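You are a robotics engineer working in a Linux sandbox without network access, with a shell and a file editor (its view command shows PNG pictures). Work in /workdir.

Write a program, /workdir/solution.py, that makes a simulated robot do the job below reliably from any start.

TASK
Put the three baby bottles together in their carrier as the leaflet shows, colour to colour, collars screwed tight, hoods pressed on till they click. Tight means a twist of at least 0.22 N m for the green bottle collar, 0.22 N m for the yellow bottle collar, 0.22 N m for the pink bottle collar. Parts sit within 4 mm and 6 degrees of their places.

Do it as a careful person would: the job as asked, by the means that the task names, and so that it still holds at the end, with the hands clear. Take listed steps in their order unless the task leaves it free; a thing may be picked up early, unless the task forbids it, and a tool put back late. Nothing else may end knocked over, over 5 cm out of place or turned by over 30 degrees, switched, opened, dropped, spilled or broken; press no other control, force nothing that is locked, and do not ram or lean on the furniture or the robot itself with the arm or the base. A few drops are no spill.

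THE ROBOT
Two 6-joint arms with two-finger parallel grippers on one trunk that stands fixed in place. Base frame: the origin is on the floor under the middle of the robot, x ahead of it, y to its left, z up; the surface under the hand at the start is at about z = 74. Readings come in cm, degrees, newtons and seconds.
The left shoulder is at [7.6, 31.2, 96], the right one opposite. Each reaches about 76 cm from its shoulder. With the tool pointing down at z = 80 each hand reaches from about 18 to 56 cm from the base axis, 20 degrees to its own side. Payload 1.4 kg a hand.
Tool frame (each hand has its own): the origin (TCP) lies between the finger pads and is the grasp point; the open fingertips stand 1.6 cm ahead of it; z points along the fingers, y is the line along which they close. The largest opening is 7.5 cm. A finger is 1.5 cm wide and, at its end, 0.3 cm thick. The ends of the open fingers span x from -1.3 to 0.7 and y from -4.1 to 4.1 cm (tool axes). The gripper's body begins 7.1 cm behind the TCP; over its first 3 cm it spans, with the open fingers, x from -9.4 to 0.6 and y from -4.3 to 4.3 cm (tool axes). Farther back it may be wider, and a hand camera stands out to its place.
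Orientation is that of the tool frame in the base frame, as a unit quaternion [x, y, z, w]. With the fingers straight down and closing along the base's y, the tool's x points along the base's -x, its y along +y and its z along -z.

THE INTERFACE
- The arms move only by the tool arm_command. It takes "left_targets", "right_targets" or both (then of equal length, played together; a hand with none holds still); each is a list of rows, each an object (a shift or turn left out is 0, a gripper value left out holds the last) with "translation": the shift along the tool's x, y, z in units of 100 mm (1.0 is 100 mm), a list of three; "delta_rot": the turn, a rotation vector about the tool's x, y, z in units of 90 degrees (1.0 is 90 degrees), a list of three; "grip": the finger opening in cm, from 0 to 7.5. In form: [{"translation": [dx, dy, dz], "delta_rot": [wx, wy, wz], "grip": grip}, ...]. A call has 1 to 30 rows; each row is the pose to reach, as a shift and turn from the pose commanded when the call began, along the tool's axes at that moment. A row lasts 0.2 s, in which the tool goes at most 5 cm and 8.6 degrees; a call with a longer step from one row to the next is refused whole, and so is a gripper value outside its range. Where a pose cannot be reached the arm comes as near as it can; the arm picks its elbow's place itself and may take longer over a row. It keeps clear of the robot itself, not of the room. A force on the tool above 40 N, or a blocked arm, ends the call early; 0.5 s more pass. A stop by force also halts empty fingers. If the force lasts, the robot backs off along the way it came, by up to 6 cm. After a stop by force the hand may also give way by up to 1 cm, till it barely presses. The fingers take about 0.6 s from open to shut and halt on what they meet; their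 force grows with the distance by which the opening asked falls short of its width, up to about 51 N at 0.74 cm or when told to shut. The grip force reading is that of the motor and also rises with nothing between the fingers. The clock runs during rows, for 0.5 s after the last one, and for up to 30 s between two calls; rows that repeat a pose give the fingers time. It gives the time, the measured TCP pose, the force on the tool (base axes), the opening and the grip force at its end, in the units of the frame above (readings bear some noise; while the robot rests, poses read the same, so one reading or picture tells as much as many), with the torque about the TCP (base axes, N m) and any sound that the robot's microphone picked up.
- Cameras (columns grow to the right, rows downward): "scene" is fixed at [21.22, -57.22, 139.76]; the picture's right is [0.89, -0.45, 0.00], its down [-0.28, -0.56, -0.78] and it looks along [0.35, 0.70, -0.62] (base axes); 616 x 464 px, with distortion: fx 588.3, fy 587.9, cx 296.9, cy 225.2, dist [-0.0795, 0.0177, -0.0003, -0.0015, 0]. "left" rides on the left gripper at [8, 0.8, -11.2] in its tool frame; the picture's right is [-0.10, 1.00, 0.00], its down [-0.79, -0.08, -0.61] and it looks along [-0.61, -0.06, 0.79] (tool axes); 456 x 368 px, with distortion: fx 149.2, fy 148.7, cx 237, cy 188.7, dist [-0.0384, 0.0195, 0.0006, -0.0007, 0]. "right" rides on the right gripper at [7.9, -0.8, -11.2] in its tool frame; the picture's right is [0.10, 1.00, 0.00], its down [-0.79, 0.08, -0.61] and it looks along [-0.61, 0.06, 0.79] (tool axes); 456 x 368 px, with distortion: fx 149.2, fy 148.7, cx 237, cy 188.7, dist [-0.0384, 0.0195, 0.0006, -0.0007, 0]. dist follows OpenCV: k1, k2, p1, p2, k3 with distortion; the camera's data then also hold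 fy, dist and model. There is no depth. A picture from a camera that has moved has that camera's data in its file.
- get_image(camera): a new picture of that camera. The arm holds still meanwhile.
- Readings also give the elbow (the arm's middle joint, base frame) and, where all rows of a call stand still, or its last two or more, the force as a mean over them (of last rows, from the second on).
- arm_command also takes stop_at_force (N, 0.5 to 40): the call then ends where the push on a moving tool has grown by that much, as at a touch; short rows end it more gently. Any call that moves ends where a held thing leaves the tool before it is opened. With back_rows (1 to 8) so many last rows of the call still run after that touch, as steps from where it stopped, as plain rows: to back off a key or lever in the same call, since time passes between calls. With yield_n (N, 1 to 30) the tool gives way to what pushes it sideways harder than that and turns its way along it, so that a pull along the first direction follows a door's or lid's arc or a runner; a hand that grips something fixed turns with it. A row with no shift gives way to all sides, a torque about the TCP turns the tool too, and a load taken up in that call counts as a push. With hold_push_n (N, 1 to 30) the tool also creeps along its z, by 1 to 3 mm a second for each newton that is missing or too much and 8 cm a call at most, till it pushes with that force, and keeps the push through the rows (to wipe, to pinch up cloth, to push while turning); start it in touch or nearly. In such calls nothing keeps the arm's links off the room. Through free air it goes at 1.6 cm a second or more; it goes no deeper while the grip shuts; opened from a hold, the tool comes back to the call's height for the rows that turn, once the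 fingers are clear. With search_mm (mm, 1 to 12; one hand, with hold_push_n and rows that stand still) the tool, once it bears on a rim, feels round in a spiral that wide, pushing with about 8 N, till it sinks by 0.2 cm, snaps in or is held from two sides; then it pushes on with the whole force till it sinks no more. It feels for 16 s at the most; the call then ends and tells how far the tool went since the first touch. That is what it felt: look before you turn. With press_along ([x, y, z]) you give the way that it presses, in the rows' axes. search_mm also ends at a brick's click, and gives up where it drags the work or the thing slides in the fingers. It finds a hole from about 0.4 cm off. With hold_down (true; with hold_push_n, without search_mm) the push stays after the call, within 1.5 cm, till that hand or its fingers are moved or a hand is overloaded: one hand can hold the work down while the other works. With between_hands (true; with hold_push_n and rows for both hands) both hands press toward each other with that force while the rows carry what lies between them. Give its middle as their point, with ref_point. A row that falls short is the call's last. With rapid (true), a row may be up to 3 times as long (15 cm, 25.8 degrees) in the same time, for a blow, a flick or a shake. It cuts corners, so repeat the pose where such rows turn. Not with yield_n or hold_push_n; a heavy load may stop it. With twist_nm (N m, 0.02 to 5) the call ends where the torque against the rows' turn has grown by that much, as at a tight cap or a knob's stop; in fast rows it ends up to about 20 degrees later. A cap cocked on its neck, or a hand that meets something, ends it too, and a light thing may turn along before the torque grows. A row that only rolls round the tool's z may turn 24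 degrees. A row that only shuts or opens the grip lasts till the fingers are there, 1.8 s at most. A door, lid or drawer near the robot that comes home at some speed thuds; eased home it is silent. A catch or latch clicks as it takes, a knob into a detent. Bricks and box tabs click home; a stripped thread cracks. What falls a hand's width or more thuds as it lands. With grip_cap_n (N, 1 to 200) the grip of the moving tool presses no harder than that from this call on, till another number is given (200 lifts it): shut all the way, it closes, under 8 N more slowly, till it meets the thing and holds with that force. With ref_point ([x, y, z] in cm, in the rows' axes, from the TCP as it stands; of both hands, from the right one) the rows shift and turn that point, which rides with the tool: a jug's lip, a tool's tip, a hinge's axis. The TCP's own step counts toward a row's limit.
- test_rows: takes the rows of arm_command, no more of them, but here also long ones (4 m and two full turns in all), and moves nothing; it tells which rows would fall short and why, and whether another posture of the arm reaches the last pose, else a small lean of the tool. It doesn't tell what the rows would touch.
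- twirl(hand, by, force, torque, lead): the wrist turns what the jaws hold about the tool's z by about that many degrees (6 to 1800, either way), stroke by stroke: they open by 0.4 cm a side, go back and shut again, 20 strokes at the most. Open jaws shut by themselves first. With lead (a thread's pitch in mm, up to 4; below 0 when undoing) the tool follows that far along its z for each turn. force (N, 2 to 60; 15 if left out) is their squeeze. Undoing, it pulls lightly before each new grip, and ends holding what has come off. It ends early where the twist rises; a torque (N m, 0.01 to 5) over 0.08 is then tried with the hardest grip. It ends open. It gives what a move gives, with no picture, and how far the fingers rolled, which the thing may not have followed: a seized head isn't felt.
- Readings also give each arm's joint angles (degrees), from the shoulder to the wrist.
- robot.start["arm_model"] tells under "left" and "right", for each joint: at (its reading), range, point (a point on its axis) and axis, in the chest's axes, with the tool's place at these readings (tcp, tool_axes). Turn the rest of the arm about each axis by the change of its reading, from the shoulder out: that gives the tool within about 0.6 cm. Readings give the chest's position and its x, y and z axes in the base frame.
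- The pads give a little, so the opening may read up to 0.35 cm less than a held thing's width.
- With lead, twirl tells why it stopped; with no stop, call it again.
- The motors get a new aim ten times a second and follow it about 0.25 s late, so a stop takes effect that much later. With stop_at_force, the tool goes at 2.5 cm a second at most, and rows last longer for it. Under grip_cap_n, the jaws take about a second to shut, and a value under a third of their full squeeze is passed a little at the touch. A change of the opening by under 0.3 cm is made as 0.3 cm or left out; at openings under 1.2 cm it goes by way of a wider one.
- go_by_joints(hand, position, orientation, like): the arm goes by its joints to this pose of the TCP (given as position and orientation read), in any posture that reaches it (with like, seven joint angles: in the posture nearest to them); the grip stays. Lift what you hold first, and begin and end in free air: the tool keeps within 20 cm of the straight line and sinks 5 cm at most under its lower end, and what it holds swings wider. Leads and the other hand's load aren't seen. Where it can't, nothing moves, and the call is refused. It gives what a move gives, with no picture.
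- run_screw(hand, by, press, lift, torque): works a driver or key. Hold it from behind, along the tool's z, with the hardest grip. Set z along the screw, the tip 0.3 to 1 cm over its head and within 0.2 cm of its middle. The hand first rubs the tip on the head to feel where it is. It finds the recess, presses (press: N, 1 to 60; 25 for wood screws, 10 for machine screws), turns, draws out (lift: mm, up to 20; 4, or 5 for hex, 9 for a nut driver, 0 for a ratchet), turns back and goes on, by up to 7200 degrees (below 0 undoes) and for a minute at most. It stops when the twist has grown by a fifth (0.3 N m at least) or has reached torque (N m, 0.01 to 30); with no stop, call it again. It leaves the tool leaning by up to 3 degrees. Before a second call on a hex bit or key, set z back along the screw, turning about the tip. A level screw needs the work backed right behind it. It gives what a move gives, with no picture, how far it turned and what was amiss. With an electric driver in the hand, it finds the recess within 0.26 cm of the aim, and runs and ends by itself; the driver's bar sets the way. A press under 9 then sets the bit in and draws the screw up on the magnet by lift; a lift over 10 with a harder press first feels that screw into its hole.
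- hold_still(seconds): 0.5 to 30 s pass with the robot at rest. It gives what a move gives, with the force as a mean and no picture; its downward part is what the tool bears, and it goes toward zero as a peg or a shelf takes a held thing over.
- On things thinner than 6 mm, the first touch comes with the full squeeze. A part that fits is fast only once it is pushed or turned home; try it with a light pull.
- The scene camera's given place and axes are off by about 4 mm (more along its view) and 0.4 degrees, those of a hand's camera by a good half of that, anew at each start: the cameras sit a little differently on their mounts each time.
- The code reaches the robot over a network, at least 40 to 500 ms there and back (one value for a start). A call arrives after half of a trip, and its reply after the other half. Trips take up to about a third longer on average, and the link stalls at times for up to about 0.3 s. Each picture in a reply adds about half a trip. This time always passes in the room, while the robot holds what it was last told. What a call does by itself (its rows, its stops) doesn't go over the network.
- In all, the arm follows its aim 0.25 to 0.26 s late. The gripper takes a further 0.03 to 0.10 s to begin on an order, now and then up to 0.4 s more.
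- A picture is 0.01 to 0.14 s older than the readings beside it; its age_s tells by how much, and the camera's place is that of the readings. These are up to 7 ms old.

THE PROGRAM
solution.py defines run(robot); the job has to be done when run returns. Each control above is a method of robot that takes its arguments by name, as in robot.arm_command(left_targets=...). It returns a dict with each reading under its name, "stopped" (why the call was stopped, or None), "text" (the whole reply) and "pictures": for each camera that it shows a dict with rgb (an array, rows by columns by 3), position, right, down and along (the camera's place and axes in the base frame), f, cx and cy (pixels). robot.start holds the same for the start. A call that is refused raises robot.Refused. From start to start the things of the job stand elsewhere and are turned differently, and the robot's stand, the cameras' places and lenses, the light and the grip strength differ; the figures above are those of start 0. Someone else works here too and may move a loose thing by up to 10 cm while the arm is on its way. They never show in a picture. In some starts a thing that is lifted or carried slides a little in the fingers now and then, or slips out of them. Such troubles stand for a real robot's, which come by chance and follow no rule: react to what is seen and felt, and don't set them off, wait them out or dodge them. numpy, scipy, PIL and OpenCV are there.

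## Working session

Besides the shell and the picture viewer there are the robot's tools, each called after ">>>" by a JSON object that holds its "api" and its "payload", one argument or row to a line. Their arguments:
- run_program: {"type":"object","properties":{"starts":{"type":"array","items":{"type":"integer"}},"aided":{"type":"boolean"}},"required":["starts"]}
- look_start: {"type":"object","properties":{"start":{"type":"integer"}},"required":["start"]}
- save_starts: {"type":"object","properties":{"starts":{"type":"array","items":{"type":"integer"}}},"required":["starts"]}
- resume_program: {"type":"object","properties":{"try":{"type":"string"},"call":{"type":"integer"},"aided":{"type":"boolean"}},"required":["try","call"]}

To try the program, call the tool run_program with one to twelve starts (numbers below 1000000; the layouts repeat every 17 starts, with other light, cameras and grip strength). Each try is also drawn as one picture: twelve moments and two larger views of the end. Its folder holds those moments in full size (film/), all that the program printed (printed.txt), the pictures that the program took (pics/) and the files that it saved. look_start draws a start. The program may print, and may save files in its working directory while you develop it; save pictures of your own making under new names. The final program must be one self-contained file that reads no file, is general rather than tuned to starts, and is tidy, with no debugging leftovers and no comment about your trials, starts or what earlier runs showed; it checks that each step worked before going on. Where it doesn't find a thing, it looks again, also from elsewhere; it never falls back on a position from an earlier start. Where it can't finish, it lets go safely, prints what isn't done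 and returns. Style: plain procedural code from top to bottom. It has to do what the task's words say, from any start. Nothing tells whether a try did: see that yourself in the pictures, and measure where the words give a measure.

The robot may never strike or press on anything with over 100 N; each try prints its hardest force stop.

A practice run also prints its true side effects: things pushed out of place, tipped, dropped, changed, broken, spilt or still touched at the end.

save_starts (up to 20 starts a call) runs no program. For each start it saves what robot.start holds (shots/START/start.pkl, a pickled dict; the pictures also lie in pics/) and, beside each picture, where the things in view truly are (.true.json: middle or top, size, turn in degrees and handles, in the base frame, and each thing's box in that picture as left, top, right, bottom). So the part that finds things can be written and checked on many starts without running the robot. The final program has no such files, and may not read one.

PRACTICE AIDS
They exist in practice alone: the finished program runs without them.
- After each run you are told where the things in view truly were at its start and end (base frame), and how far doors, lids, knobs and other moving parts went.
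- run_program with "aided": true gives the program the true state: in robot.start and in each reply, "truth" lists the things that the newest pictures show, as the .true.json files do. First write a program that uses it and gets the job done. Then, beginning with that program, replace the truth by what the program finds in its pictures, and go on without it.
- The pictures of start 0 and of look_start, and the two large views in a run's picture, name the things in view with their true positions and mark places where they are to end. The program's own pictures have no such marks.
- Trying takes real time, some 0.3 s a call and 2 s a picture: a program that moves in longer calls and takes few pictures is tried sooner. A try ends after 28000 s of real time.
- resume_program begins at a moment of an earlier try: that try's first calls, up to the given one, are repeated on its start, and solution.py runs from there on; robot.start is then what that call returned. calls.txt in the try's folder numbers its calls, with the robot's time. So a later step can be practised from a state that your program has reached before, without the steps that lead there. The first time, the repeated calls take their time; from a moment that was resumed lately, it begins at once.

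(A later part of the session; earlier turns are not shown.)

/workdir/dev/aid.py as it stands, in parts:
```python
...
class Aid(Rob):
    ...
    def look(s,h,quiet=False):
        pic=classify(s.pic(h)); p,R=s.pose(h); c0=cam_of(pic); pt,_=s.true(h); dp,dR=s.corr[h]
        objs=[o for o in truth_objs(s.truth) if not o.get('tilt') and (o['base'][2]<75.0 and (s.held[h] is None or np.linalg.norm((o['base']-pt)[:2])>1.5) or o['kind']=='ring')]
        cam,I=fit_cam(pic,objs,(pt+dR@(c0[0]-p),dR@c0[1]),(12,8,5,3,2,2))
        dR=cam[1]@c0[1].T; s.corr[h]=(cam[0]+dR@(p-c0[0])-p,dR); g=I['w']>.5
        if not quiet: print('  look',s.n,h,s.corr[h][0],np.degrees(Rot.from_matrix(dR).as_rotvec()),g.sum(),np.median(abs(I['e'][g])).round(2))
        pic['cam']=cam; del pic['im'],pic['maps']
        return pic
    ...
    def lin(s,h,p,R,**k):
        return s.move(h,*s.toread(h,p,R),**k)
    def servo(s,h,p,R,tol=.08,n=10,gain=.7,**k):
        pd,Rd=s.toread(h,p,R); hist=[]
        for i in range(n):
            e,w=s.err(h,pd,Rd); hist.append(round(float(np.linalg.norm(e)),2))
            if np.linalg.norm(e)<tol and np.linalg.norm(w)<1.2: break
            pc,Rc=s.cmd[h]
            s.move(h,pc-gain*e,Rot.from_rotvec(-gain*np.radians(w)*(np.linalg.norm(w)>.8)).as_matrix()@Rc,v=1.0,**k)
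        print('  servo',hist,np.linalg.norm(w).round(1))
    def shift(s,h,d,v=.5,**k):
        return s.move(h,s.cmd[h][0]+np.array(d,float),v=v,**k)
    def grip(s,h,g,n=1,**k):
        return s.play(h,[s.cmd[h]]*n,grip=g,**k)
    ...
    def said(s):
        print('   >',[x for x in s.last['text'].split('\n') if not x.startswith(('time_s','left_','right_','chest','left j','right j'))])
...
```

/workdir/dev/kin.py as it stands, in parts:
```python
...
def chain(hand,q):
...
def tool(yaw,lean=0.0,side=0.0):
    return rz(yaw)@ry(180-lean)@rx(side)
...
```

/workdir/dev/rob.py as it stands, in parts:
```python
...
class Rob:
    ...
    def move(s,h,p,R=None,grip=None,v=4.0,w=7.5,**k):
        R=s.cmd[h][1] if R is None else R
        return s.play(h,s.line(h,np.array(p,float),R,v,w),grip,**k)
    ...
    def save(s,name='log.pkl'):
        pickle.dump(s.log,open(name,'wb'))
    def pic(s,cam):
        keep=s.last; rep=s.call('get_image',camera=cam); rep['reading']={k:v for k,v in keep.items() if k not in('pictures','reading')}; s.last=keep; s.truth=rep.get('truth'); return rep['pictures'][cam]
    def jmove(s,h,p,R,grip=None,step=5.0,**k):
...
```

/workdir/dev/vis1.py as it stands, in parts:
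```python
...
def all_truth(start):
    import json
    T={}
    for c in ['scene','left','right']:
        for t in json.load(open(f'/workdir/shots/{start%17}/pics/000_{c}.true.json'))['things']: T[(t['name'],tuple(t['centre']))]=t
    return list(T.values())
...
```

```bash
cd /workdir; cat > solution.py <<'E'
import sys, os
sys.path.insert(0,'/workdir/dev')
import numpy as np
from aid import *
def run(robot):
    r=Aid(robot); rng=np.random.default_rng(0); h='right'
    r.grip(h,0); 
    for P,yaw,lean in (([44,-32,76.2],20,0),([44,-32,76.2],20,25),([40,-42,76.2],-50,10),([44,-32,76.2],70,-12)):
        P=np.array(P); R=tool(yaw,lean); r.jmove(h,P+[0,0,6],R); r.look(h); r.lin(h,P+[0,0,1],R,v=1); r.look(h); r.servo(h,P,R,.2); p0,R0=r.cmd[h]
        for d in (.4,.8,1.2,1.6,1.6,1.6,1.6,2.0,1.6,1.2,1.2,1.2,.8,.4,0):
            k=d in(1.6,1.2)
            r.move(h,p0+[0,0,-d]+k*rng.normal(size=3)*[.3,.3,0],Rot.from_rotvec(np.radians(k*rng.normal(size=3)*2)).as_matrix()@R0,v=.5); r.pic(h)
        r.shift(h,[0,0,7],v=2)
    r.save()
E
```

```text
(no output)
```

>>> {"api": "run_program", "payload": {
  "starts": [11],
  "aided": true
}}

```text
start 11: the program ran to its end; ended at 105 s after 149 calls; force stops 1, the hardest at 43 N; side effects: none; picture: runs/028_start11/film.png
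truly, at the start (base frame, cm): bottle carrier middle [48.0, 10.0, 75.9], turned -90.0 degrees; green sleeved bottle middle [34.3, 28.9, 79.6], turned 122.0 degrees; vent tube middle [41.8, 44.6, 79.3], turned -98.0 degrees; teat middle [47.5, -7.9, 76.1], turned 147.0 degrees; yellow sleeved bottle middle [58.3, 17.3, 79.6], turned 59.0 degrees; vent tube middle [48.3, 43.7, 79.3], turned -98.0 degrees; teat middle [37.6, 16.9, 76.1], turned 48.0 degrees; pink sleeved bottle middle [37.8, 2.9, 79.6], turned 119.0 degrees; vent tube middle [54.7, 42.8, 79.3], turned -98.0 degrees; teat middle [29.9, -18.1, 76.1], turned 139.0 degrees; green bottle collar middle [30.7, -32.9, 75.3], turned -167.0 degrees; green bottle hood middle [37.1, -24.1, 76.0], turned -99.0 degrees; yellow bottle collar middle [36.5, -7.3, 75.3], turned -148.0 degrees; yellow bottle hood middle [57.8, 3.5, 76.0], turned -152.0 degrees; pink bottle collar middle [56.3, -10.8, 75.3], turned -127.0 degrees; pink bottle hood middle [51.0, -19.4, 76.0], turned 164.0 degrees
truly, at the end (base frame, cm): bottle carrier middle [48.0, 10.0, 75.9], turned -90.0 degrees; green sleeved bottle middle [34.3, 28.9, 79.6], turned 122.0 degrees; vent tube middle [41.8, 44.6, 79.3], turned -98.0 degrees; teat middle [47.5, -7.9, 76.1], turned 147.0 degrees; yellow sleeved bottle middle [58.3, 17.3, 79.6], turned 59.0 degrees; vent tube middle [48.3, 43.7, 79.3], turned -98.0 degrees; teat middle [37.6, 16.9, 76.1], turned 48.0 degrees; pink sleeved bottle middle [37.8, 2.9, 79.6], turned 119.0 degrees; vent tube middle [54.7, 42.8, 79.3], turned -98.0 degrees; teat middle [29.9, -18.1, 76.1], turned 139.0 degrees; green bottle collar middle [30.7, -32.9, 75.3], turned -167.0 degrees; green bottle hood middle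 [37.1, -24.1, 76.0], turned -99.0 degrees; yellow bottle collar middle [36.5, -7.3, 75.3], turned -148.0 degrees; yellow bottle hood middle [57.8, 3.5, 76.0], turned -152.0 degrees; pink bottle hood middle [51.0, -19.4, 76.0], turned 164.0 degrees; teal baby t-shirt middle [49.0, -65.7, 76.0], its own corners (two of the hem, then the upper outer ends) [[46.7, -67.0, 74.1], [41.6, -59.7, 75.0], [44.9, -63.6, 74.8], [56.9, -72.4, 74.1]], the middle of its top edge [49.2, -54.0, 74.2], 32% lying open
  look 3 right [-0.2  -0.06 -0.03] [ 0.41 -1.12 -0.59] 495 0.32
  look 5 right [-0.05 -0.13  0.02] [ 0.53 -0.84 -0.26] 367 0.34
  servo [1.28, 0.41, 0.09] 0.5
  look 40 right [-0.39 -0.01  0.14] [ 0.03 -0.17  0.3 ] 420 0.34
  look 42 right [-0.07 -0.13  0.28] [ 0.17 -0.52  0.43] 383 0.46
  servo [1.23, 0.41, 0.15] 0.3
STOPPED stopped in row 2 (right hand): the force on the tool passed its limit at 43 N (the readings are from after the stop); the commanded pose is now the measured one
  look 77 right [ 0.11 -0.02  0.02] [-0.05 -0.38 -0.04] 8 0.1
  look 79 right [-0.07 -0.18  0.09] [-0.55  0.24  0.14] 11 0.28
  servo [0.84, 0.39, 0.14] 0.3
  look 114 right [ 0.06  0.07 -0.04] [ 0.58 -1.68 -0.48] 255 0.24
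  look 116 right [ 0.03 -0.03  0.04] [ 0.4  -1.66 -0.22] 280 0.32
  servo [0.79, 0.22, 0.08] 0.7
```

```bash
cd /workdir; cat > dev/t.py <<'E'
import sys; sys.path.insert(0,'/workdir/dev')
from vis1 import *
np.set_printoptions(precision=2,suppress=True,linewidth=200)
h='right'
L=pickle.load(open(f'runs/028_start11/log.pkl','rb')); T=[];G=[]
for i,l in enumerate(L[1:-1],1):
    if l['call'][0]=='arm_command':
        qc=ik(h,*l['cmd'][h]); qm=ik(h,np.array(l[h+'_position']),Rot.from_quat(l[h+'_orientation']).as_matrix())
        p,R,pts,ax=chain(h,qm); J=np.vstack([np.cross(ax,p-pts).T/100,ax.T]); tau=J.T@np.r_[l[h+'_wrist_force'],l[h+'_torque']]
        T.append(tau); G.append(qm-qc)
        if 8<i<75 : print(i,np.array(l[h+'_position']),np.array(l[h+'_wrist_force']),'tau',tau,'lag',qm-qc,l['stopped'] or '')
T=np.array(T);G=np.array(G)
for j in range(6):
    c=np.polyfit(T[:,j],G[:,j],1); print(j,'deg/Nm',c,'res',(G[:,j]-np.polyval(c,T[:,j])).std(),G[:,j].std(),T[:,j].std())
E
python3 dev/t.py
```

```text
10 [ 44.06 -31.86  75.53] [-0.6 -0.7  4.4] tau [-0.34 -1.4  -0.43  0.41  0.14  0.04] lag [ 0.01 -0.51  0.24  0.37 -0.08  0.43] 
12 [ 43.93 -31.95  75.45] [ 4.6  0.6 12.8] tau [ 0.35 -5.48 -3.85 -0.54  0.09 -0.1 ] lag [ 0.06 -0.45 -0.91  0.88 -0.09 -0.4 ] 
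14 [ 44.01 -32.    75.38] [-1.5  0.8 17.7] tau [ 0.18 -6.09 -2.35  1.12  0.23  0.16] lag [ 0.11 -0.95 -0.45  2.23  1.86  1.02] 
16 [ 44.05 -31.81  75.41] [-3.3 -0.5 16. ] tau [-0.23 -5.28 -1.52  1.35  0.29 -0.  ] lag [ 0.06 -0.93 -0.59  2.8  -0.25 -0.36] 
18 [ 43.99 -32.05  75.39] [-0.2  2.9 18.8] tau [ 1.04 -6.88 -3.11  0.79 -0.11  0.19] lag [ 0.3  -0.89 -0.75  1.74  1.06  0.65] 
20 [ 43.9  -32.04  75.35] [ 3.2  2.2 20. ] tau [ 0.77 -7.79 -4.53  0.03 -0.01  0.18] lag [ 0.23 -0.81 -0.8   2.14  1.15  1.47] 
22 [ 44.   -32.02  75.34] [-0.5  0.3 23.7] tau [ 0.21 -8.71 -3.89  1.    0.2  -0.08] lag [-0.15 -1.36 -0.72  2.92 -0.27 -1.12] 
24 [ 44.08 -31.7   75.44] [-4.4 -0.5 16.6] tau [-0.24 -5.28 -1.17  1.72  0.35  0.  ] lag [ 0.06 -0.94 -0.36  3.06  0.58 -0.5 ] 
26 [ 43.91 -32.01  75.44] [ 4.  1. 13.] tau [ 0.55 -5.43 -3.68 -0.43  0.09 -0.11] lag [ 0.16 -0.54 -0.55  1.17  0.89 -0.75] 
28 [ 44.04 -32.01  75.46] [-4.   0.6 12.3] tau [ 0.2  -3.77 -0.62  1.4   0.02  0.04] lag [ 0.01 -0.78 -0.2   1.1  -0.94 -0.22] 
30 [ 44.12 -31.72  75.51] [-5.9 -1.1 10.3] tau [-0.48 -2.61  0.48  1.83  0.39 -0.01] lag [-0.22 -0.59 -0.29  2.36 -0.05 -0.63] 
32 [ 44.05 -32.01  75.55] [5.8 1.3 4.8] tau [ 0.56 -2.95 -3.   -1.18 -0.11  0.01] lag [ 0.17 -0.16 -0.32  1.    0.81  0.38] 
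34 [ 44.08 -31.99  75.62] [6.1 0.5 1. ] tau [ 0.27 -1.58 -2.45 -1.39 -0.07 -0.03] lag [ 0.13  0.12 -0.04  0.23  0.65  0.45] 
36 [ 44.09 -31.93  75.83] [ 5.5  0.1 -3. ] tau [ 0.07  0.   -1.56 -1.42 -0.02 -0.01] lag [ 0.21  0.17  0.34 -0.42  0.61  0.41] 
38 [ 44.39 -31.93  82.66] [ 0.5 -0.7 -2.3] tau [-0.29  0.72  0.22 -0.27  0.09 -0.  ] lag [ 0.16  0.18  0.55 -1.33  0.49  0.36] 
39 [ 42.98 -32.04  81.95] [ 3.7  0.9 -1.7] tau [ 0.32  0.15 -0.9  -0.73 -0.1   0.06] lag [ 0.33  0.22 -0.36  2.84  1.35  0.72] 
41 [ 44.08 -32.06  77.14] [-0.1  0.4  2.1] tau [ 0.12 -0.66 -0.35 -0.   -0.02  0.04] lag [ 0.1  -0.29 -0.01  0.97  0.6   0.19] 
43 [ 44.06 -31.94  76.33] [-1.5  0.4  2.7] tau [ 0.1  -0.59  0.12  0.3  -0.01  0.05] lag [ 0.02 -0.42  0.11  0.92  0.41  0.04] 
44 [ 44.19 -31.9   76.02] [-0.3  0.   2.5] tau [-0.05 -0.76 -0.35  0.02  0.04  0.04] lag [ 0.05 -0.32  0.11  0.57  0.45 -0.05] 
45 [ 44.22 -31.88  75.63] [ 1.1 -0.5  2.8] tau [-0.25 -1.18 -1.04 -0.36  0.12  0.03] lag [ 0.09 -0.3   0.03  0.62  0.47 -0.02] 
47 [ 44.22 -32.01  75.4 ] [-2.6  0.  10.8] tau [-0.11 -3.29 -1.18  0.12 -0.05  0.1 ] lag [-0.12 -0.58 -0.04  0.99  0.41 -0.1 ] 
49 [ 44.18 -31.91  75.28] [-4.9 -1.7 21.7] tau [-0.83 -6.74 -2.62 -0.02  0.08  0.13] lag [-0.21 -0.87 -0.61  2.24 -0.96  1.1 ] 
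51 [ 44.11 -31.9   75.2 ] [-10.7   0.   28.3] tau [-0.17 -8.09 -1.71  0.8  -0.11  0.06] lag [ 0.04 -1.21 -0.74  1.5   0.62 -0.17] 
53 [ 44.2  -31.96  75.12] [-10.2  -0.8  29.2] tau [-0.68 -8.55 -1.99  1.1  -0.12  0.29] lag [-0.06 -1.39 -0.33  2.65  0.16  1.9 ] 
55 [ 44.07 -31.75  75.  ] [-8.4 -2.8 31.2] tau [-1.05 -9.46 -3.12  0.4   0.38 -0.18] lag [-0.29 -1.37 -0.32  3.23 -0.31 -1.53] 
57 [ 44.03 -31.86  75.09] [-7.6 -0.7 30.6] tau [-0.53 -9.38 -3.42 -0.1   0.13  0.12] lag [ 0.21 -1.21 -0.68  2.08  1.25  1.48] 
59 [ 44.22 -31.84  75.32] [-2.  -1.5 17.4] tau [-0.57 -5.83 -2.92 -0.42  0.08 -0.05] lag [ 0.35 -2.62 -0.09  2.88  1.2   1.08] stopped in row 2 (right hand): the force on the tool passed its limit at 43 N (the readings are from after the stop); the commanded pose is now the measured one
61 [ 43.92 -31.8   74.81] [-9.7 -1.4 34.5] tau [ -0.84 -10.41  -3.31   0.36   0.05   0.18] lag [ 0.03 -0.76 -0.23  0.41  1.53  1.28] 
63 [ 44.03 -31.85  74.93] [-11.9  -1.2  30.9] tau [-0.8  -8.74 -1.69  0.97  0.    0.22] lag [ 0.07 -0.54 -0.16  1.77  0.44  1.72] 
65 [ 44.07 -31.82  75.04] [-8.4 -2.6 30.7] tau [-0.96 -9.29 -3.08  0.29  0.17 -0.15] lag [-0.08 -0.78  0.24  0.92 -0.34 -1.24] 
67 [ 44.09 -31.73  75.01] [-11.   -0.4  30.1] tau [-0.41 -8.61 -1.81  1.07  0.07  0.18] lag [-0.07 -0.74  0.16  1.24 -0.17  1.42] 
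69 [ 44.18 -31.88  75.26] [-5.2 -1.2 25.2] tau [-0.67 -7.97 -3.24 -0.08  0.06  0.13] lag [ 0.27 -0.48  0.29  0.31  1.25  1.45] 
71 [ 44.24 -31.88  75.36] [-3.4 -0.7 14.6] tau [-0.47 -4.65 -1.83 -0.05  0.08  0.12] lag [ 0.06  0.15  0.19 -0.18  0.66  1.12] 
73 [ 44.28 -31.85  75.44] [-1.9  0.1  6.7] tau [-0.11 -2.1  -0.73  0.02  0.01  0.11] lag [ 0.1   0.68  0.33 -0.97  0.6   0.93] 
0 deg/Nm [0.17 0.04] res 0.12415874885232205 0.19511745818333534 0.9110183862867078
1 deg/Nm [0.12 0.2 ] res 0.4294783596500857 0.611969515019453 3.5498002951020573
2 deg/Nm [0.14 0.19] res 0.32284981603965973 0.41834785022074794 1.8591974430048261
3 deg/Nm [0.32 0.73] res 1.1939247804145996 1.2165812750345277 0.7341186830527581
4 deg/Nm [1.35 0.2 ] res 0.6597632493722356 0.7012084065634406 0.17650427023586757
5 deg/Nm [ 5.16 -0.05] res 0.5128150467524527 0.7997233314213055 0.118897854101031
```

```bash
cd /workdir; python3 - <<'E'
import sys; sys.path.insert(0,'dev')
from vis1 import *
import json
for s in range(17):
    S=pickle.load(open(f'shots/{s}/start.pkl','rb'))
    o=[(t['name'][:7],t['centre'],t.get('yaw'),t['size']) for t in all_truth(s) if t['name'].split()[-1] not in ('bottle','teat','tube','collar','hood','carrier')]
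    f=lambda h:(np.round(S[h+'_position']).astype(int).tolist(),np.round(np.delete(S[h+'_joint angles'],2)).astype(int).tolist()[3:])
    print(s,f('left'),f('right'),o)
E
cat > solution.py <<'E'
import sys, os
sys.path.insert(0,'/workdir/dev')
import numpy as np
from aid import *
def run(robot):
    r=Aid(robot)
    for h in SIDE:
        s=SIDE[h]; r.jmove(h,[24,s*44,99],tool(s*25,5),grip=7.5)
    r.pic('scene')
    for h in SIDE:
        s=SIDE[h]
        for x,y,z,yaw,lean in ((24,44,99,25,5),(36,34,99,5,22),(41,10,98,-15,18),(28,12,99,-25,0),(24,44,99,25,5)):
            r.jmove(h,[x,s*y,z],tool(s*yaw,lean)); r.pic(h)
            if 'reach' in r.last['text']: r.said()
    r.save()
E
```

```text
0 ([24, 48, 100], [79, 90, -38]) ([32, -9, 96], [75, 90, 34]) []
1 ([27, 5, 96], [74, 90, 44]) ([40, -30, 96], [76, 90, 0]) []
2 ([35, 23, 99], [80, 90, 11]) ([26, -8, 101], [83, 90, 42]) []
3 ([28, 42, 96], [72, 90, -24]) ([29, -17, 102], [84, 90, 25]) []
4 ([28, 43, 99], [78, 90, -26]) ([34, -19, 96], [73, 90, 17]) []
5 ([33, 23, 100], [80, 90, 13]) ([27, -4, 100], [84, 90, 46]) []
6 ([28, 43, 101], [83, 90, -26]) ([33, -22, 100], [80, 90, 14]) []
7 ([35, 19, 96], [73, 90, 18]) ([32, -11, 98], [78, 90, 32]) []
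8 ([26, 46, 96], [72, 90, -32]) ([30, -15, 99], [78, 90, 28]) []
9 ([31, 37, 96], [72, 91, -13]) ([30, -26, 101], [82, 90, 8]) []
10 ([26, 47, 96], [71, 90, -34]) ([31, -13, 99], [78, 90, 30]) []
11 ([32, 11, 99], [80, 90, 32]) ([31, -12, 96], [73, 90, 31]) []
12 ([26, 47, 96], [71, 90, -34]) ([31, -12, 101], [83, 90, 30]) []
13 ([23, 49, 98], [76, 90, -40]) ([31, -30, 98], [76, 90, 0]) []
14 ([28, 43, 96], [72, 90, -26]) ([40, -30, 96], [76, 90, -1]) []
15 ([33, 22, 97], [73, 90, 14]) ([27, -7, 99], [80, 90, 42]) []
16 ([30, 39, 96], [72, 90, -16]) ([35, -27, 99], [80, 90, 5]) []
```

>>> {"api": "run_program", "payload": {
  "starts": [2,3,7,9,10,15],
  "aided": true
}}

```text
start 2: the program ran to its end; ended at 29 s after 23 calls; force stops 0; side effects: none; picture: runs/029_start2/film.png
truly, at the start (base frame, cm): bottle carrier middle [52.9, 23.2, 75.9], turned -94.0 degrees; green sleeved bottle middle [34.6, 30.7, 79.6], turned -154.0 degrees; vent tube middle [42.9, 51.7, 79.3], turned -58.0 degrees; teat middle [55.2, 6.5, 76.1], turned 55.0 degrees; yellow sleeved bottle middle [33.1, 49.8, 79.6], turned 143.0 degrees; vent tube middle [48.4, 55.2, 79.3], turned -58.0 degrees; teat middle [38.9, 5.8, 76.1], turned -89.0 degrees; pink sleeved bottle middle [35.5, 20.1, 79.6], turned -108.0 degrees; vent tube middle [53.9, 58.6, 79.3], turned -58.0 degrees; teat middle [44.0, -13.3, 76.1], turned 79.0 degrees; green bottle collar middle [55.9, -24.8, 75.3], turned -143.0 degrees; green bottle hood middle [65.6, -20.5, 76.0], turned 24.0 degrees; yellow bottle collar middle [43.6, 28.5, 75.3], turned 5.0 degrees; yellow bottle hood middle [50.0, -12.8, 76.0], turned -175.0 degrees; pink bottle collar middle [58.3, -6.3, 75.3], turned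 111.0 degrees; pink bottle hood middle [47.7, -0.3, 76.0], turned -144.0 degrees
truly, at the end (base frame, cm): bottle carrier middle [52.9, 23.2, 75.9], turned -94.0 degrees; green sleeved bottle middle [34.6, 30.7, 79.6], turned -154.0 degrees; vent tube middle [42.9, 51.7, 79.3], turned -58.0 degrees; teat middle [55.2, 6.5, 76.1], turned 55.0 degrees; yellow sleeved bottle middle [33.1, 49.8, 79.6], turned 143.0 degrees; vent tube middle [48.4, 55.2, 79.3], turned -58.0 degrees; teat middle [38.9, 5.8, 76.1], turned -89.0 degrees; pink sleeved bottle middle [35.5, 20.1, 79.6], turned -108.0 degrees; vent tube middle [53.9, 58.6, 79.3], turned -58.0 degrees; teat middle [44.0, -13.3, 76.1], turned 79.0 degrees; green bottle collar middle [55.9, -24.8, 75.3], turned -143.0 degrees; green bottle hood middle [65.6, -20.5, 76.0], turned 24.0 degrees; yellow bottle collar middle [43.6, 28.5, 75.3], turned 5.0 degrees; yellow bottle hood middle [50.0, -12.8, 76.0], turned -175.0 degrees; pink bottle collar middle [58.3, -6.3, 75.3], turned 111.0 degrees; pink bottle hood middle [47.7, -0.3, 76.0], turned -144.0 degrees

start 3: the program ran to its end; ended at 29 s after 23 calls; force stops 0; side effects: none; picture: runs/029_start3/film.png
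truly, at the start (base frame, cm): bottle carrier middle [44.0, 11.5, 75.9], turned -168.0 degrees; green sleeved bottle middle [49.5, 30.6, 79.6], turned -100.0 degrees; vent tube middle [27.9, 41.2, 79.3], turned -126.0 degrees; teat middle [43.6, -13.6, 76.1], turned 110.0 degrees; yellow sleeved bottle middle [40.0, -1.8, 79.6], turned 80.0 degrees; vent tube middle [33.2, 37.4, 79.3], turned -126.0 degrees; teat middle [46.9, -19.6, 76.1], turned -110.0 degrees; pink sleeved bottle middle [23.6, 18.7, 79.6], turned 159.0 degrees; vent tube middle [38.4, 33.7, 79.3], turned -126.0 degrees; teat middle [31.8, -29.7, 76.1], turned -70.0 degrees; green bottle collar middle [53.8, -33.2, 75.3], turned 91.0 degrees; green bottle hood middle [31.6, -17.1, 76.0], turned 79.0 degrees; yellow bottle collar middle [51.0, -5.3, 75.3], turned 173.0 degrees; yellow bottle hood middle [29.0, -39.6, 76.0], turned 102.0 degrees; pink bottle collar middle [26.2, 2.4, 75.3], turned -146.0 degrees; pink bottle hood middle [24.8, -7.4, 76.0], turned -172.0 degrees
truly, at the end (base frame, cm): bottle carrier middle [44.0, 11.5, 75.9], turned -168.0 degrees; green sleeved bottle middle [49.5, 30.6, 79.6], turned -100.0 degrees; vent tube middle [27.9, 41.2, 79.3], turned -126.0 degrees; teat middle [43.6, -13.6, 76.1], turned 110.0 degrees; yellow sleeved bottle middle [40.0, -1.8, 79.6], turned 80.0 degrees; vent tube middle [33.2, 37.4, 79.3], turned -126.0 degrees; teat middle [46.9, -19.6, 76.1], turned -110.0 degrees; pink sleeved bottle middle [23.6, 18.7, 79.6], turned 159.0 degrees; vent tube middle [38.4, 33.7, 79.3], turned -126.0 degrees; teat middle [31.8, -29.7, 76.1], turned -70.0 degrees; green bottle collar middle [53.8, -33.2, 75.3], turned 91.0 degrees; green bottle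 hood middle [31.6, -17.1, 76.0], turned 79.0 degrees; yellow bottle collar middle [51.0, -5.3, 75.3], turned 173.0 degrees; yellow bottle hood middle [29.0, -39.6, 76.0], turned 102.0 degrees; pink bottle collar middle [26.2, 2.4, 75.3], turned -146.0 degrees; pink bottle hood middle [24.8, -7.4, 76.0], turned -172.0 degrees

start 7: the program ran to its end; ended at 27 s after 23 calls; force stops 0; side effects: none; picture: runs/029_start7/film.png
truly, at the start (base frame, cm): bottle carrier middle [53.0, 10.0, 75.9], turned -90.0 degrees; green sleeved bottle middle [38.1, 32.1, 79.6], turned -151.0 degrees; vent tube middle [49.5, 38.5, 79.3], turned -107.0 degrees; teat middle [34.8, 19.1, 76.1], turned -100.0 degrees; yellow sleeved bottle middle [46.5, 53.3, 79.6], turned 154.0 degrees; vent tube middle [55.7, 36.6, 79.3], turned -107.0 degrees; teat middle [67.4, -17.8, 76.1], turned -175.0 degrees; pink sleeved bottle middle [62.7, 23.7, 79.6], turned -89.0 degrees; vent tube middle [62.0, 34.7, 79.3], turned -107.0 degrees; teat middle [63.6, 10.5, 76.1], turned 88.0 degrees; green bottle collar middle [38.2, 5.0, 75.3], turned 7.0 degrees; green bottle hood middle [62.7, 3.1, 76.0], turned -113.0 degrees; yellow bottle collar middle [42.1, -11.0, 75.3], turned -4.0 degrees; yellow bottle hood middle [50.7, -19.9, 76.0], turned 115.0 degrees; pink bottle collar middle [57.1, -9.3, 75.3], turned 73.0 degrees; pink bottle hood middle [40.0, -3.6, 76.0], turned -45.0 degrees
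truly, at the end (base frame, cm): bottle carrier middle [53.0, 10.0, 75.9], turned -90.0 degrees; green sleeved bottle middle [38.1, 32.1, 79.6], turned -151.0 degrees; vent tube middle [49.5, 38.5, 79.3], turned -107.0 degrees; teat middle [34.8, 19.1, 76.1], turned -100.0 degrees; yellow sleeved bottle middle [46.5, 53.3, 79.6], turned 154.0 degrees; vent tube middle [55.7, 36.6, 79.3], turned -107.0 degrees; teat middle [67.4, -17.8, 76.1], turned -175.0 degrees; pink sleeved bottle middle [62.7, 23.7, 79.6], turned -89.0 degrees; vent tube middle [62.0, 34.7, 79.3], turned -107.0 degrees; teat middle [63.6, 10.5, 76.1], turned 88.0 degrees; green bottle collar middle [38.2, 5.0, 75.3], turned 7.0 degrees; green bottle hood middle [62.7, 3.1, 76.0], turned -113.0 degrees; yellow bottle collar middle [42.1, -11.0, 75.3], turned -4.0 degrees; yellow bottle hood middle [50.7, -19.9, 76.0], turned 115.0 degrees; pink bottle collar middle [57.1, -9.3, 75.3], turned 73.0 degrees; pink bottle hood middle [40.0, -3.6, 76.0], turned -45.0 degrees

start 9: the program ran to its end; ended at 24 s after 23 calls; force stops 0; side effects: none; picture: runs/029_start9/film.png
truly, at the start (base frame, cm): bottle carrier middle [37.8, 9.8, 75.9], turned -180.0 degrees; green sleeved bottle middle [48.7, 37.0, 79.6], turned 129.0 degrees; vent tube middle [26.0, 31.6, 79.3], turned -73.0 degrees; teat middle [20.2, -27.5, 76.1], turned -165.0 degrees; yellow sleeved bottle middle [27.6, 21.1, 79.6], turned -44.0 degrees; vent tube middle [32.2, 33.5, 79.3], turned -73.0 degrees; teat middle [44.2, -4.6, 76.1], turned 71.0 degrees; pink sleeved bottle middle [31.0, 48.0, 79.6], turned 20.0 degrees; vent tube middle [38.4, 35.4, 79.3], turned -73.0 degrees; teat middle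 [22.7, -0.9, 76.1], turned -159.0 degrees; green bottle collar middle [48.8, -13.6, 75.3], turned 14.0 degrees; green bottle hood middle [34.6, -18.8, 76.0], turned -147.0 degrees; yellow bottle collar middle [20.8, -38.7, 75.3], turned -141.0 degrees; yellow bottle hood middle [50.3, -28.3, 76.0], turned 97.0 degrees; pink bottle collar middle [53.8, -38.8, 75.3], turned -110.0 degrees; pink bottle hood middle [33.0, -40.1, 76.0], turned 91.0 degrees
truly, at the end (base frame, cm): bottle carrier middle [37.8, 9.8, 75.9], turned -180.0 degrees; green sleeved bottle middle [48.7, 37.0, 79.6], turned 129.0 degrees; vent tube middle [26.0, 31.6, 79.3], turned -73.0 degrees; teat middle [20.2, -27.5, 76.1], turned -165.0 degrees; yellow sleeved bottle middle [27.6, 21.1, 79.6], turned -44.0 degrees; vent tube middle [32.2, 33.5, 79.3], turned -73.0 degrees; teat middle [44.2, -4.6, 76.1], turned 71.0 degrees; pink sleeved bottle middle [31.0, 48.0, 79.6], turned 20.0 degrees; vent tube middle [38.4, 35.4, 79.3], turned -73.0 degrees; teat middle [22.7, -0.9, 76.1], turned -159.0 degrees; green bottle collar middle [48.8, -13.6, 75.3], turned 14.0 degrees; green bottle hood middle [34.6, -18.8, 76.0], turned -147.0 degrees; yellow bottle collar middle [20.8, -38.7, 75.3], turned -141.0 degrees; yellow bottle hood middle [50.3, -28.3, 76.0], turned 97.0 degrees; pink bottle collar middle [53.8, -38.8, 75.3], turned -110.0 degrees; pink bottle hood middle [33.0, -40.1, 76.0], turned 91.0 degrees

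start 10: the program ran to its end; ended at 23 s after 23 calls; force stops 0; side effects: none; picture: runs/029_start10/film.png
truly, at the start (base frame, cm): bottle carrier middle [52.4, 21.4, 75.9], turned -102.0 degrees; green sleeved bottle middle [46.4, 44.6, 79.6], turned -172.0 degrees; vent tube middle [33.7, 57.3, 79.3], turned -90.0 degrees; teat middle [41.3, 22.8, 76.1], turned -61.0 degrees; yellow sleeved bottle middle [39.5, 31.9, 79.6], turned -179.0 degrees; vent tube middle [40.2, 57.3, 79.3], turned -90.0 degrees; teat middle [42.3, -20.8, 76.1], turned 136.0 degrees; pink sleeved bottle middle [58.9, 44.9, 79.6], turned -112.0 degrees; vent tube middle [46.7, 57.3, 79.3], turned -90.0 degrees; teat middle [50.6, -20.3, 76.1], turned 7.0 degrees; green bottle collar middle [63.7, 11.2, 75.3], turned 113.0 degrees; green bottle hood middle [37.4, 1.1, 76.0], turned 8.0 degrees; yellow bottle collar middle [63.6, -4.5, 75.3], turned 40.0 degrees; yellow bottle hood middle [40.2, 10.3, 76.0], turned -178.0 degrees; pink bottle collar middle [32.7, 13.5, 75.3], turned 77.0 degrees; pink bottle hood middle [53.6, -10.2, 76.0], turned 113.0 degrees
truly, at the end (base frame, cm): bottle carrier middle [52.4, 21.4, 75.9], turned -102.0 degrees; green sleeved bottle middle [46.4, 44.6, 79.6], turned -172.0 degrees; vent tube middle [33.7, 57.3, 79.3], turned -90.0 degrees; teat middle [41.3, 22.8, 76.1], turned -61.0 degrees; yellow sleeved bottle middle [39.5, 31.9, 79.6], turned -179.0 degrees; vent tube middle [40.2, 57.3, 79.3], turned -90.0 degrees; teat middle [42.3, -20.8, 76.1], turned 136.0 degrees; pink sleeved bottle middle [58.9, 44.9, 79.6], turned -112.0 degrees; vent tube middle [46.7, 57.3, 79.3], turned -90.0 degrees; teat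 middle [50.6, -20.3, 76.1], turned 7.0 degrees; green bottle collar middle [63.7, 11.2, 75.3], turned 113.0 degrees; green bottle hood middle [37.4, 1.1, 76.0], turned 8.0 degrees; yellow bottle collar middle [63.6, -4.5, 75.3], turned 40.0 degrees; yellow bottle hood middle [40.2, 10.3, 76.0], turned -178.0 degrees; pink bottle collar middle [32.7, 13.5, 75.3], turned 77.0 degrees; pink bottle hood middle [53.6, -10.2, 76.0], turned 113.0 degrees

start 15: the program ran to its end; ended at 33 s after 23 calls; force stops 0; side effects: none; picture: runs/029_start15/film.png
truly, at the start (base frame, cm): bottle carrier middle [56.5, 15.9, 75.9], turned 87.0 degrees; green sleeved bottle middle [42.0, 54.8, 79.6], turned 161.0 degrees; vent tube middle [31.8, 41.0, 79.3], turned -88.0 degrees; teat middle [31.4, 20.6, 76.1], turned -152.0 degrees; yellow sleeved bottle middle [29.8, 29.2, 79.6], turned 152.0 degrees; vent tube middle [38.3, 41.2, 79.3], turned -88.0 degrees; teat middle [57.8, -12.5, 76.1], turned -78.0 degrees; pink sleeved bottle middle [56.2, 35.1, 79.6], turned 44.0 degrees; vent tube middle [44.8, 41.5, 79.3], turned -88.0 degrees; teat middle [46.7, 11.2, 76.1], turned -99.0 degrees; green bottle collar middle [62.6, -20.5, 75.3], turned -160.0 degrees; green bottle hood middle [29.0, -0.7, 76.0], turned 37.0 degrees; yellow bottle collar middle [40.8, 2.1, 75.3], turned 156.0 degrees; yellow bottle hood middle [36.5, -10.1, 76.0], turned 59.0 degrees; pink bottle collar middle [38.3, 16.4, 75.3], turned 164.0 degrees; pink bottle hood middle [46.9, -10.5, 76.0], turned -4.0 degrees
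truly, at the end (base frame, cm): bottle carrier middle [56.5, 15.9, 75.9], turned 87.0 degrees; green sleeved bottle middle [42.0, 54.8, 79.6], turned 161.0 degrees; vent tube middle [31.8, 41.0, 79.3], turned -88.0 degrees; teat middle [31.4, 20.6, 76.1], turned -152.0 degrees; yellow sleeved bottle middle [29.8, 29.2, 79.6], turned 152.0 degrees; vent tube middle [38.3, 41.2, 79.3], turned -88.0 degrees; teat middle [57.8, -12.5, 76.1], turned -78.0 degrees; pink sleeved bottle middle [56.2, 35.1, 79.6], turned 44.0 degrees; vent tube middle [44.8, 41.5, 79.3], turned -88.0 degrees; teat middle [46.7, 11.2, 76.1], turned -99.0 degrees; green bottle collar middle [62.6, -20.5, 75.3], turned -160.0 degrees; green bottle hood middle [29.0, -0.7, 76.0], turned 37.0 degrees; yellow bottle collar middle [40.8, 2.1, 75.3], turned 156.0 degrees; yellow bottle hood middle [36.5, -10.1, 76.0], turned 59.0 degrees; pink bottle collar middle [38.3, 16.4, 75.3], turned 164.0 degrees; pink bottle hood middle [46.9, -10.5, 76.0], turned -4.0 degrees
```

```bash
cd /workdir; ls; ls dev; wc -l dev/*.py; cat solution.py
```

```text
dev
pics
runs
shots
solution.py
start0
view
__pycache__
aid.py
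an1.py
cal.pkl
cal.py
cal2.py
chk.py
chk2.py
handv.py
kin.py
plot.py
prof.py
rob.py
selfc.py
selfc2.py
show.py
stiff.py
t.py
vis0.py
vis1.py
   60 dev/aid.py
    8 dev/an1.py
   12 dev/cal.py
   31 dev/cal2.py
   13 dev/chk.py
   31 dev/chk2.py
   16 dev/handv.py
   38 dev/kin.py
   12 dev/plot.py
   43 dev/prof.py
   51 dev/rob.py
   11 dev/selfc.py
   28 dev/selfc2.py
    9 dev/show.py
   29 dev/stiff.py
   14 dev/t.py
   25 dev/vis0.py
  157 dev/vis1.py
  588 total
import sys, os
sys.path.insert(0,'/workdir/dev')
import numpy as np
from aid import *
def run(robot):
    r=Aid(robot)
    for h in SIDE:
        s=SIDE[h]; r.jmove(h,[24,s*44,99],tool(s*25,5),grip=7.5)
    r.pic('scene')
    for h in SIDE:
        s=SIDE[h]
        for x,y,z,yaw,lean in ((24,44,99,25,5),(36,34,99,5,22),(41,10,98,-15,18),(28,12,99,-25,0),(24,44,99,25,5)):
            r.jmove(h,[x,s*y,z],tool(s*yaw,lean)); r.pic(h)
            if 'reach' in r.last['text']: r.said()
    r.save()
```

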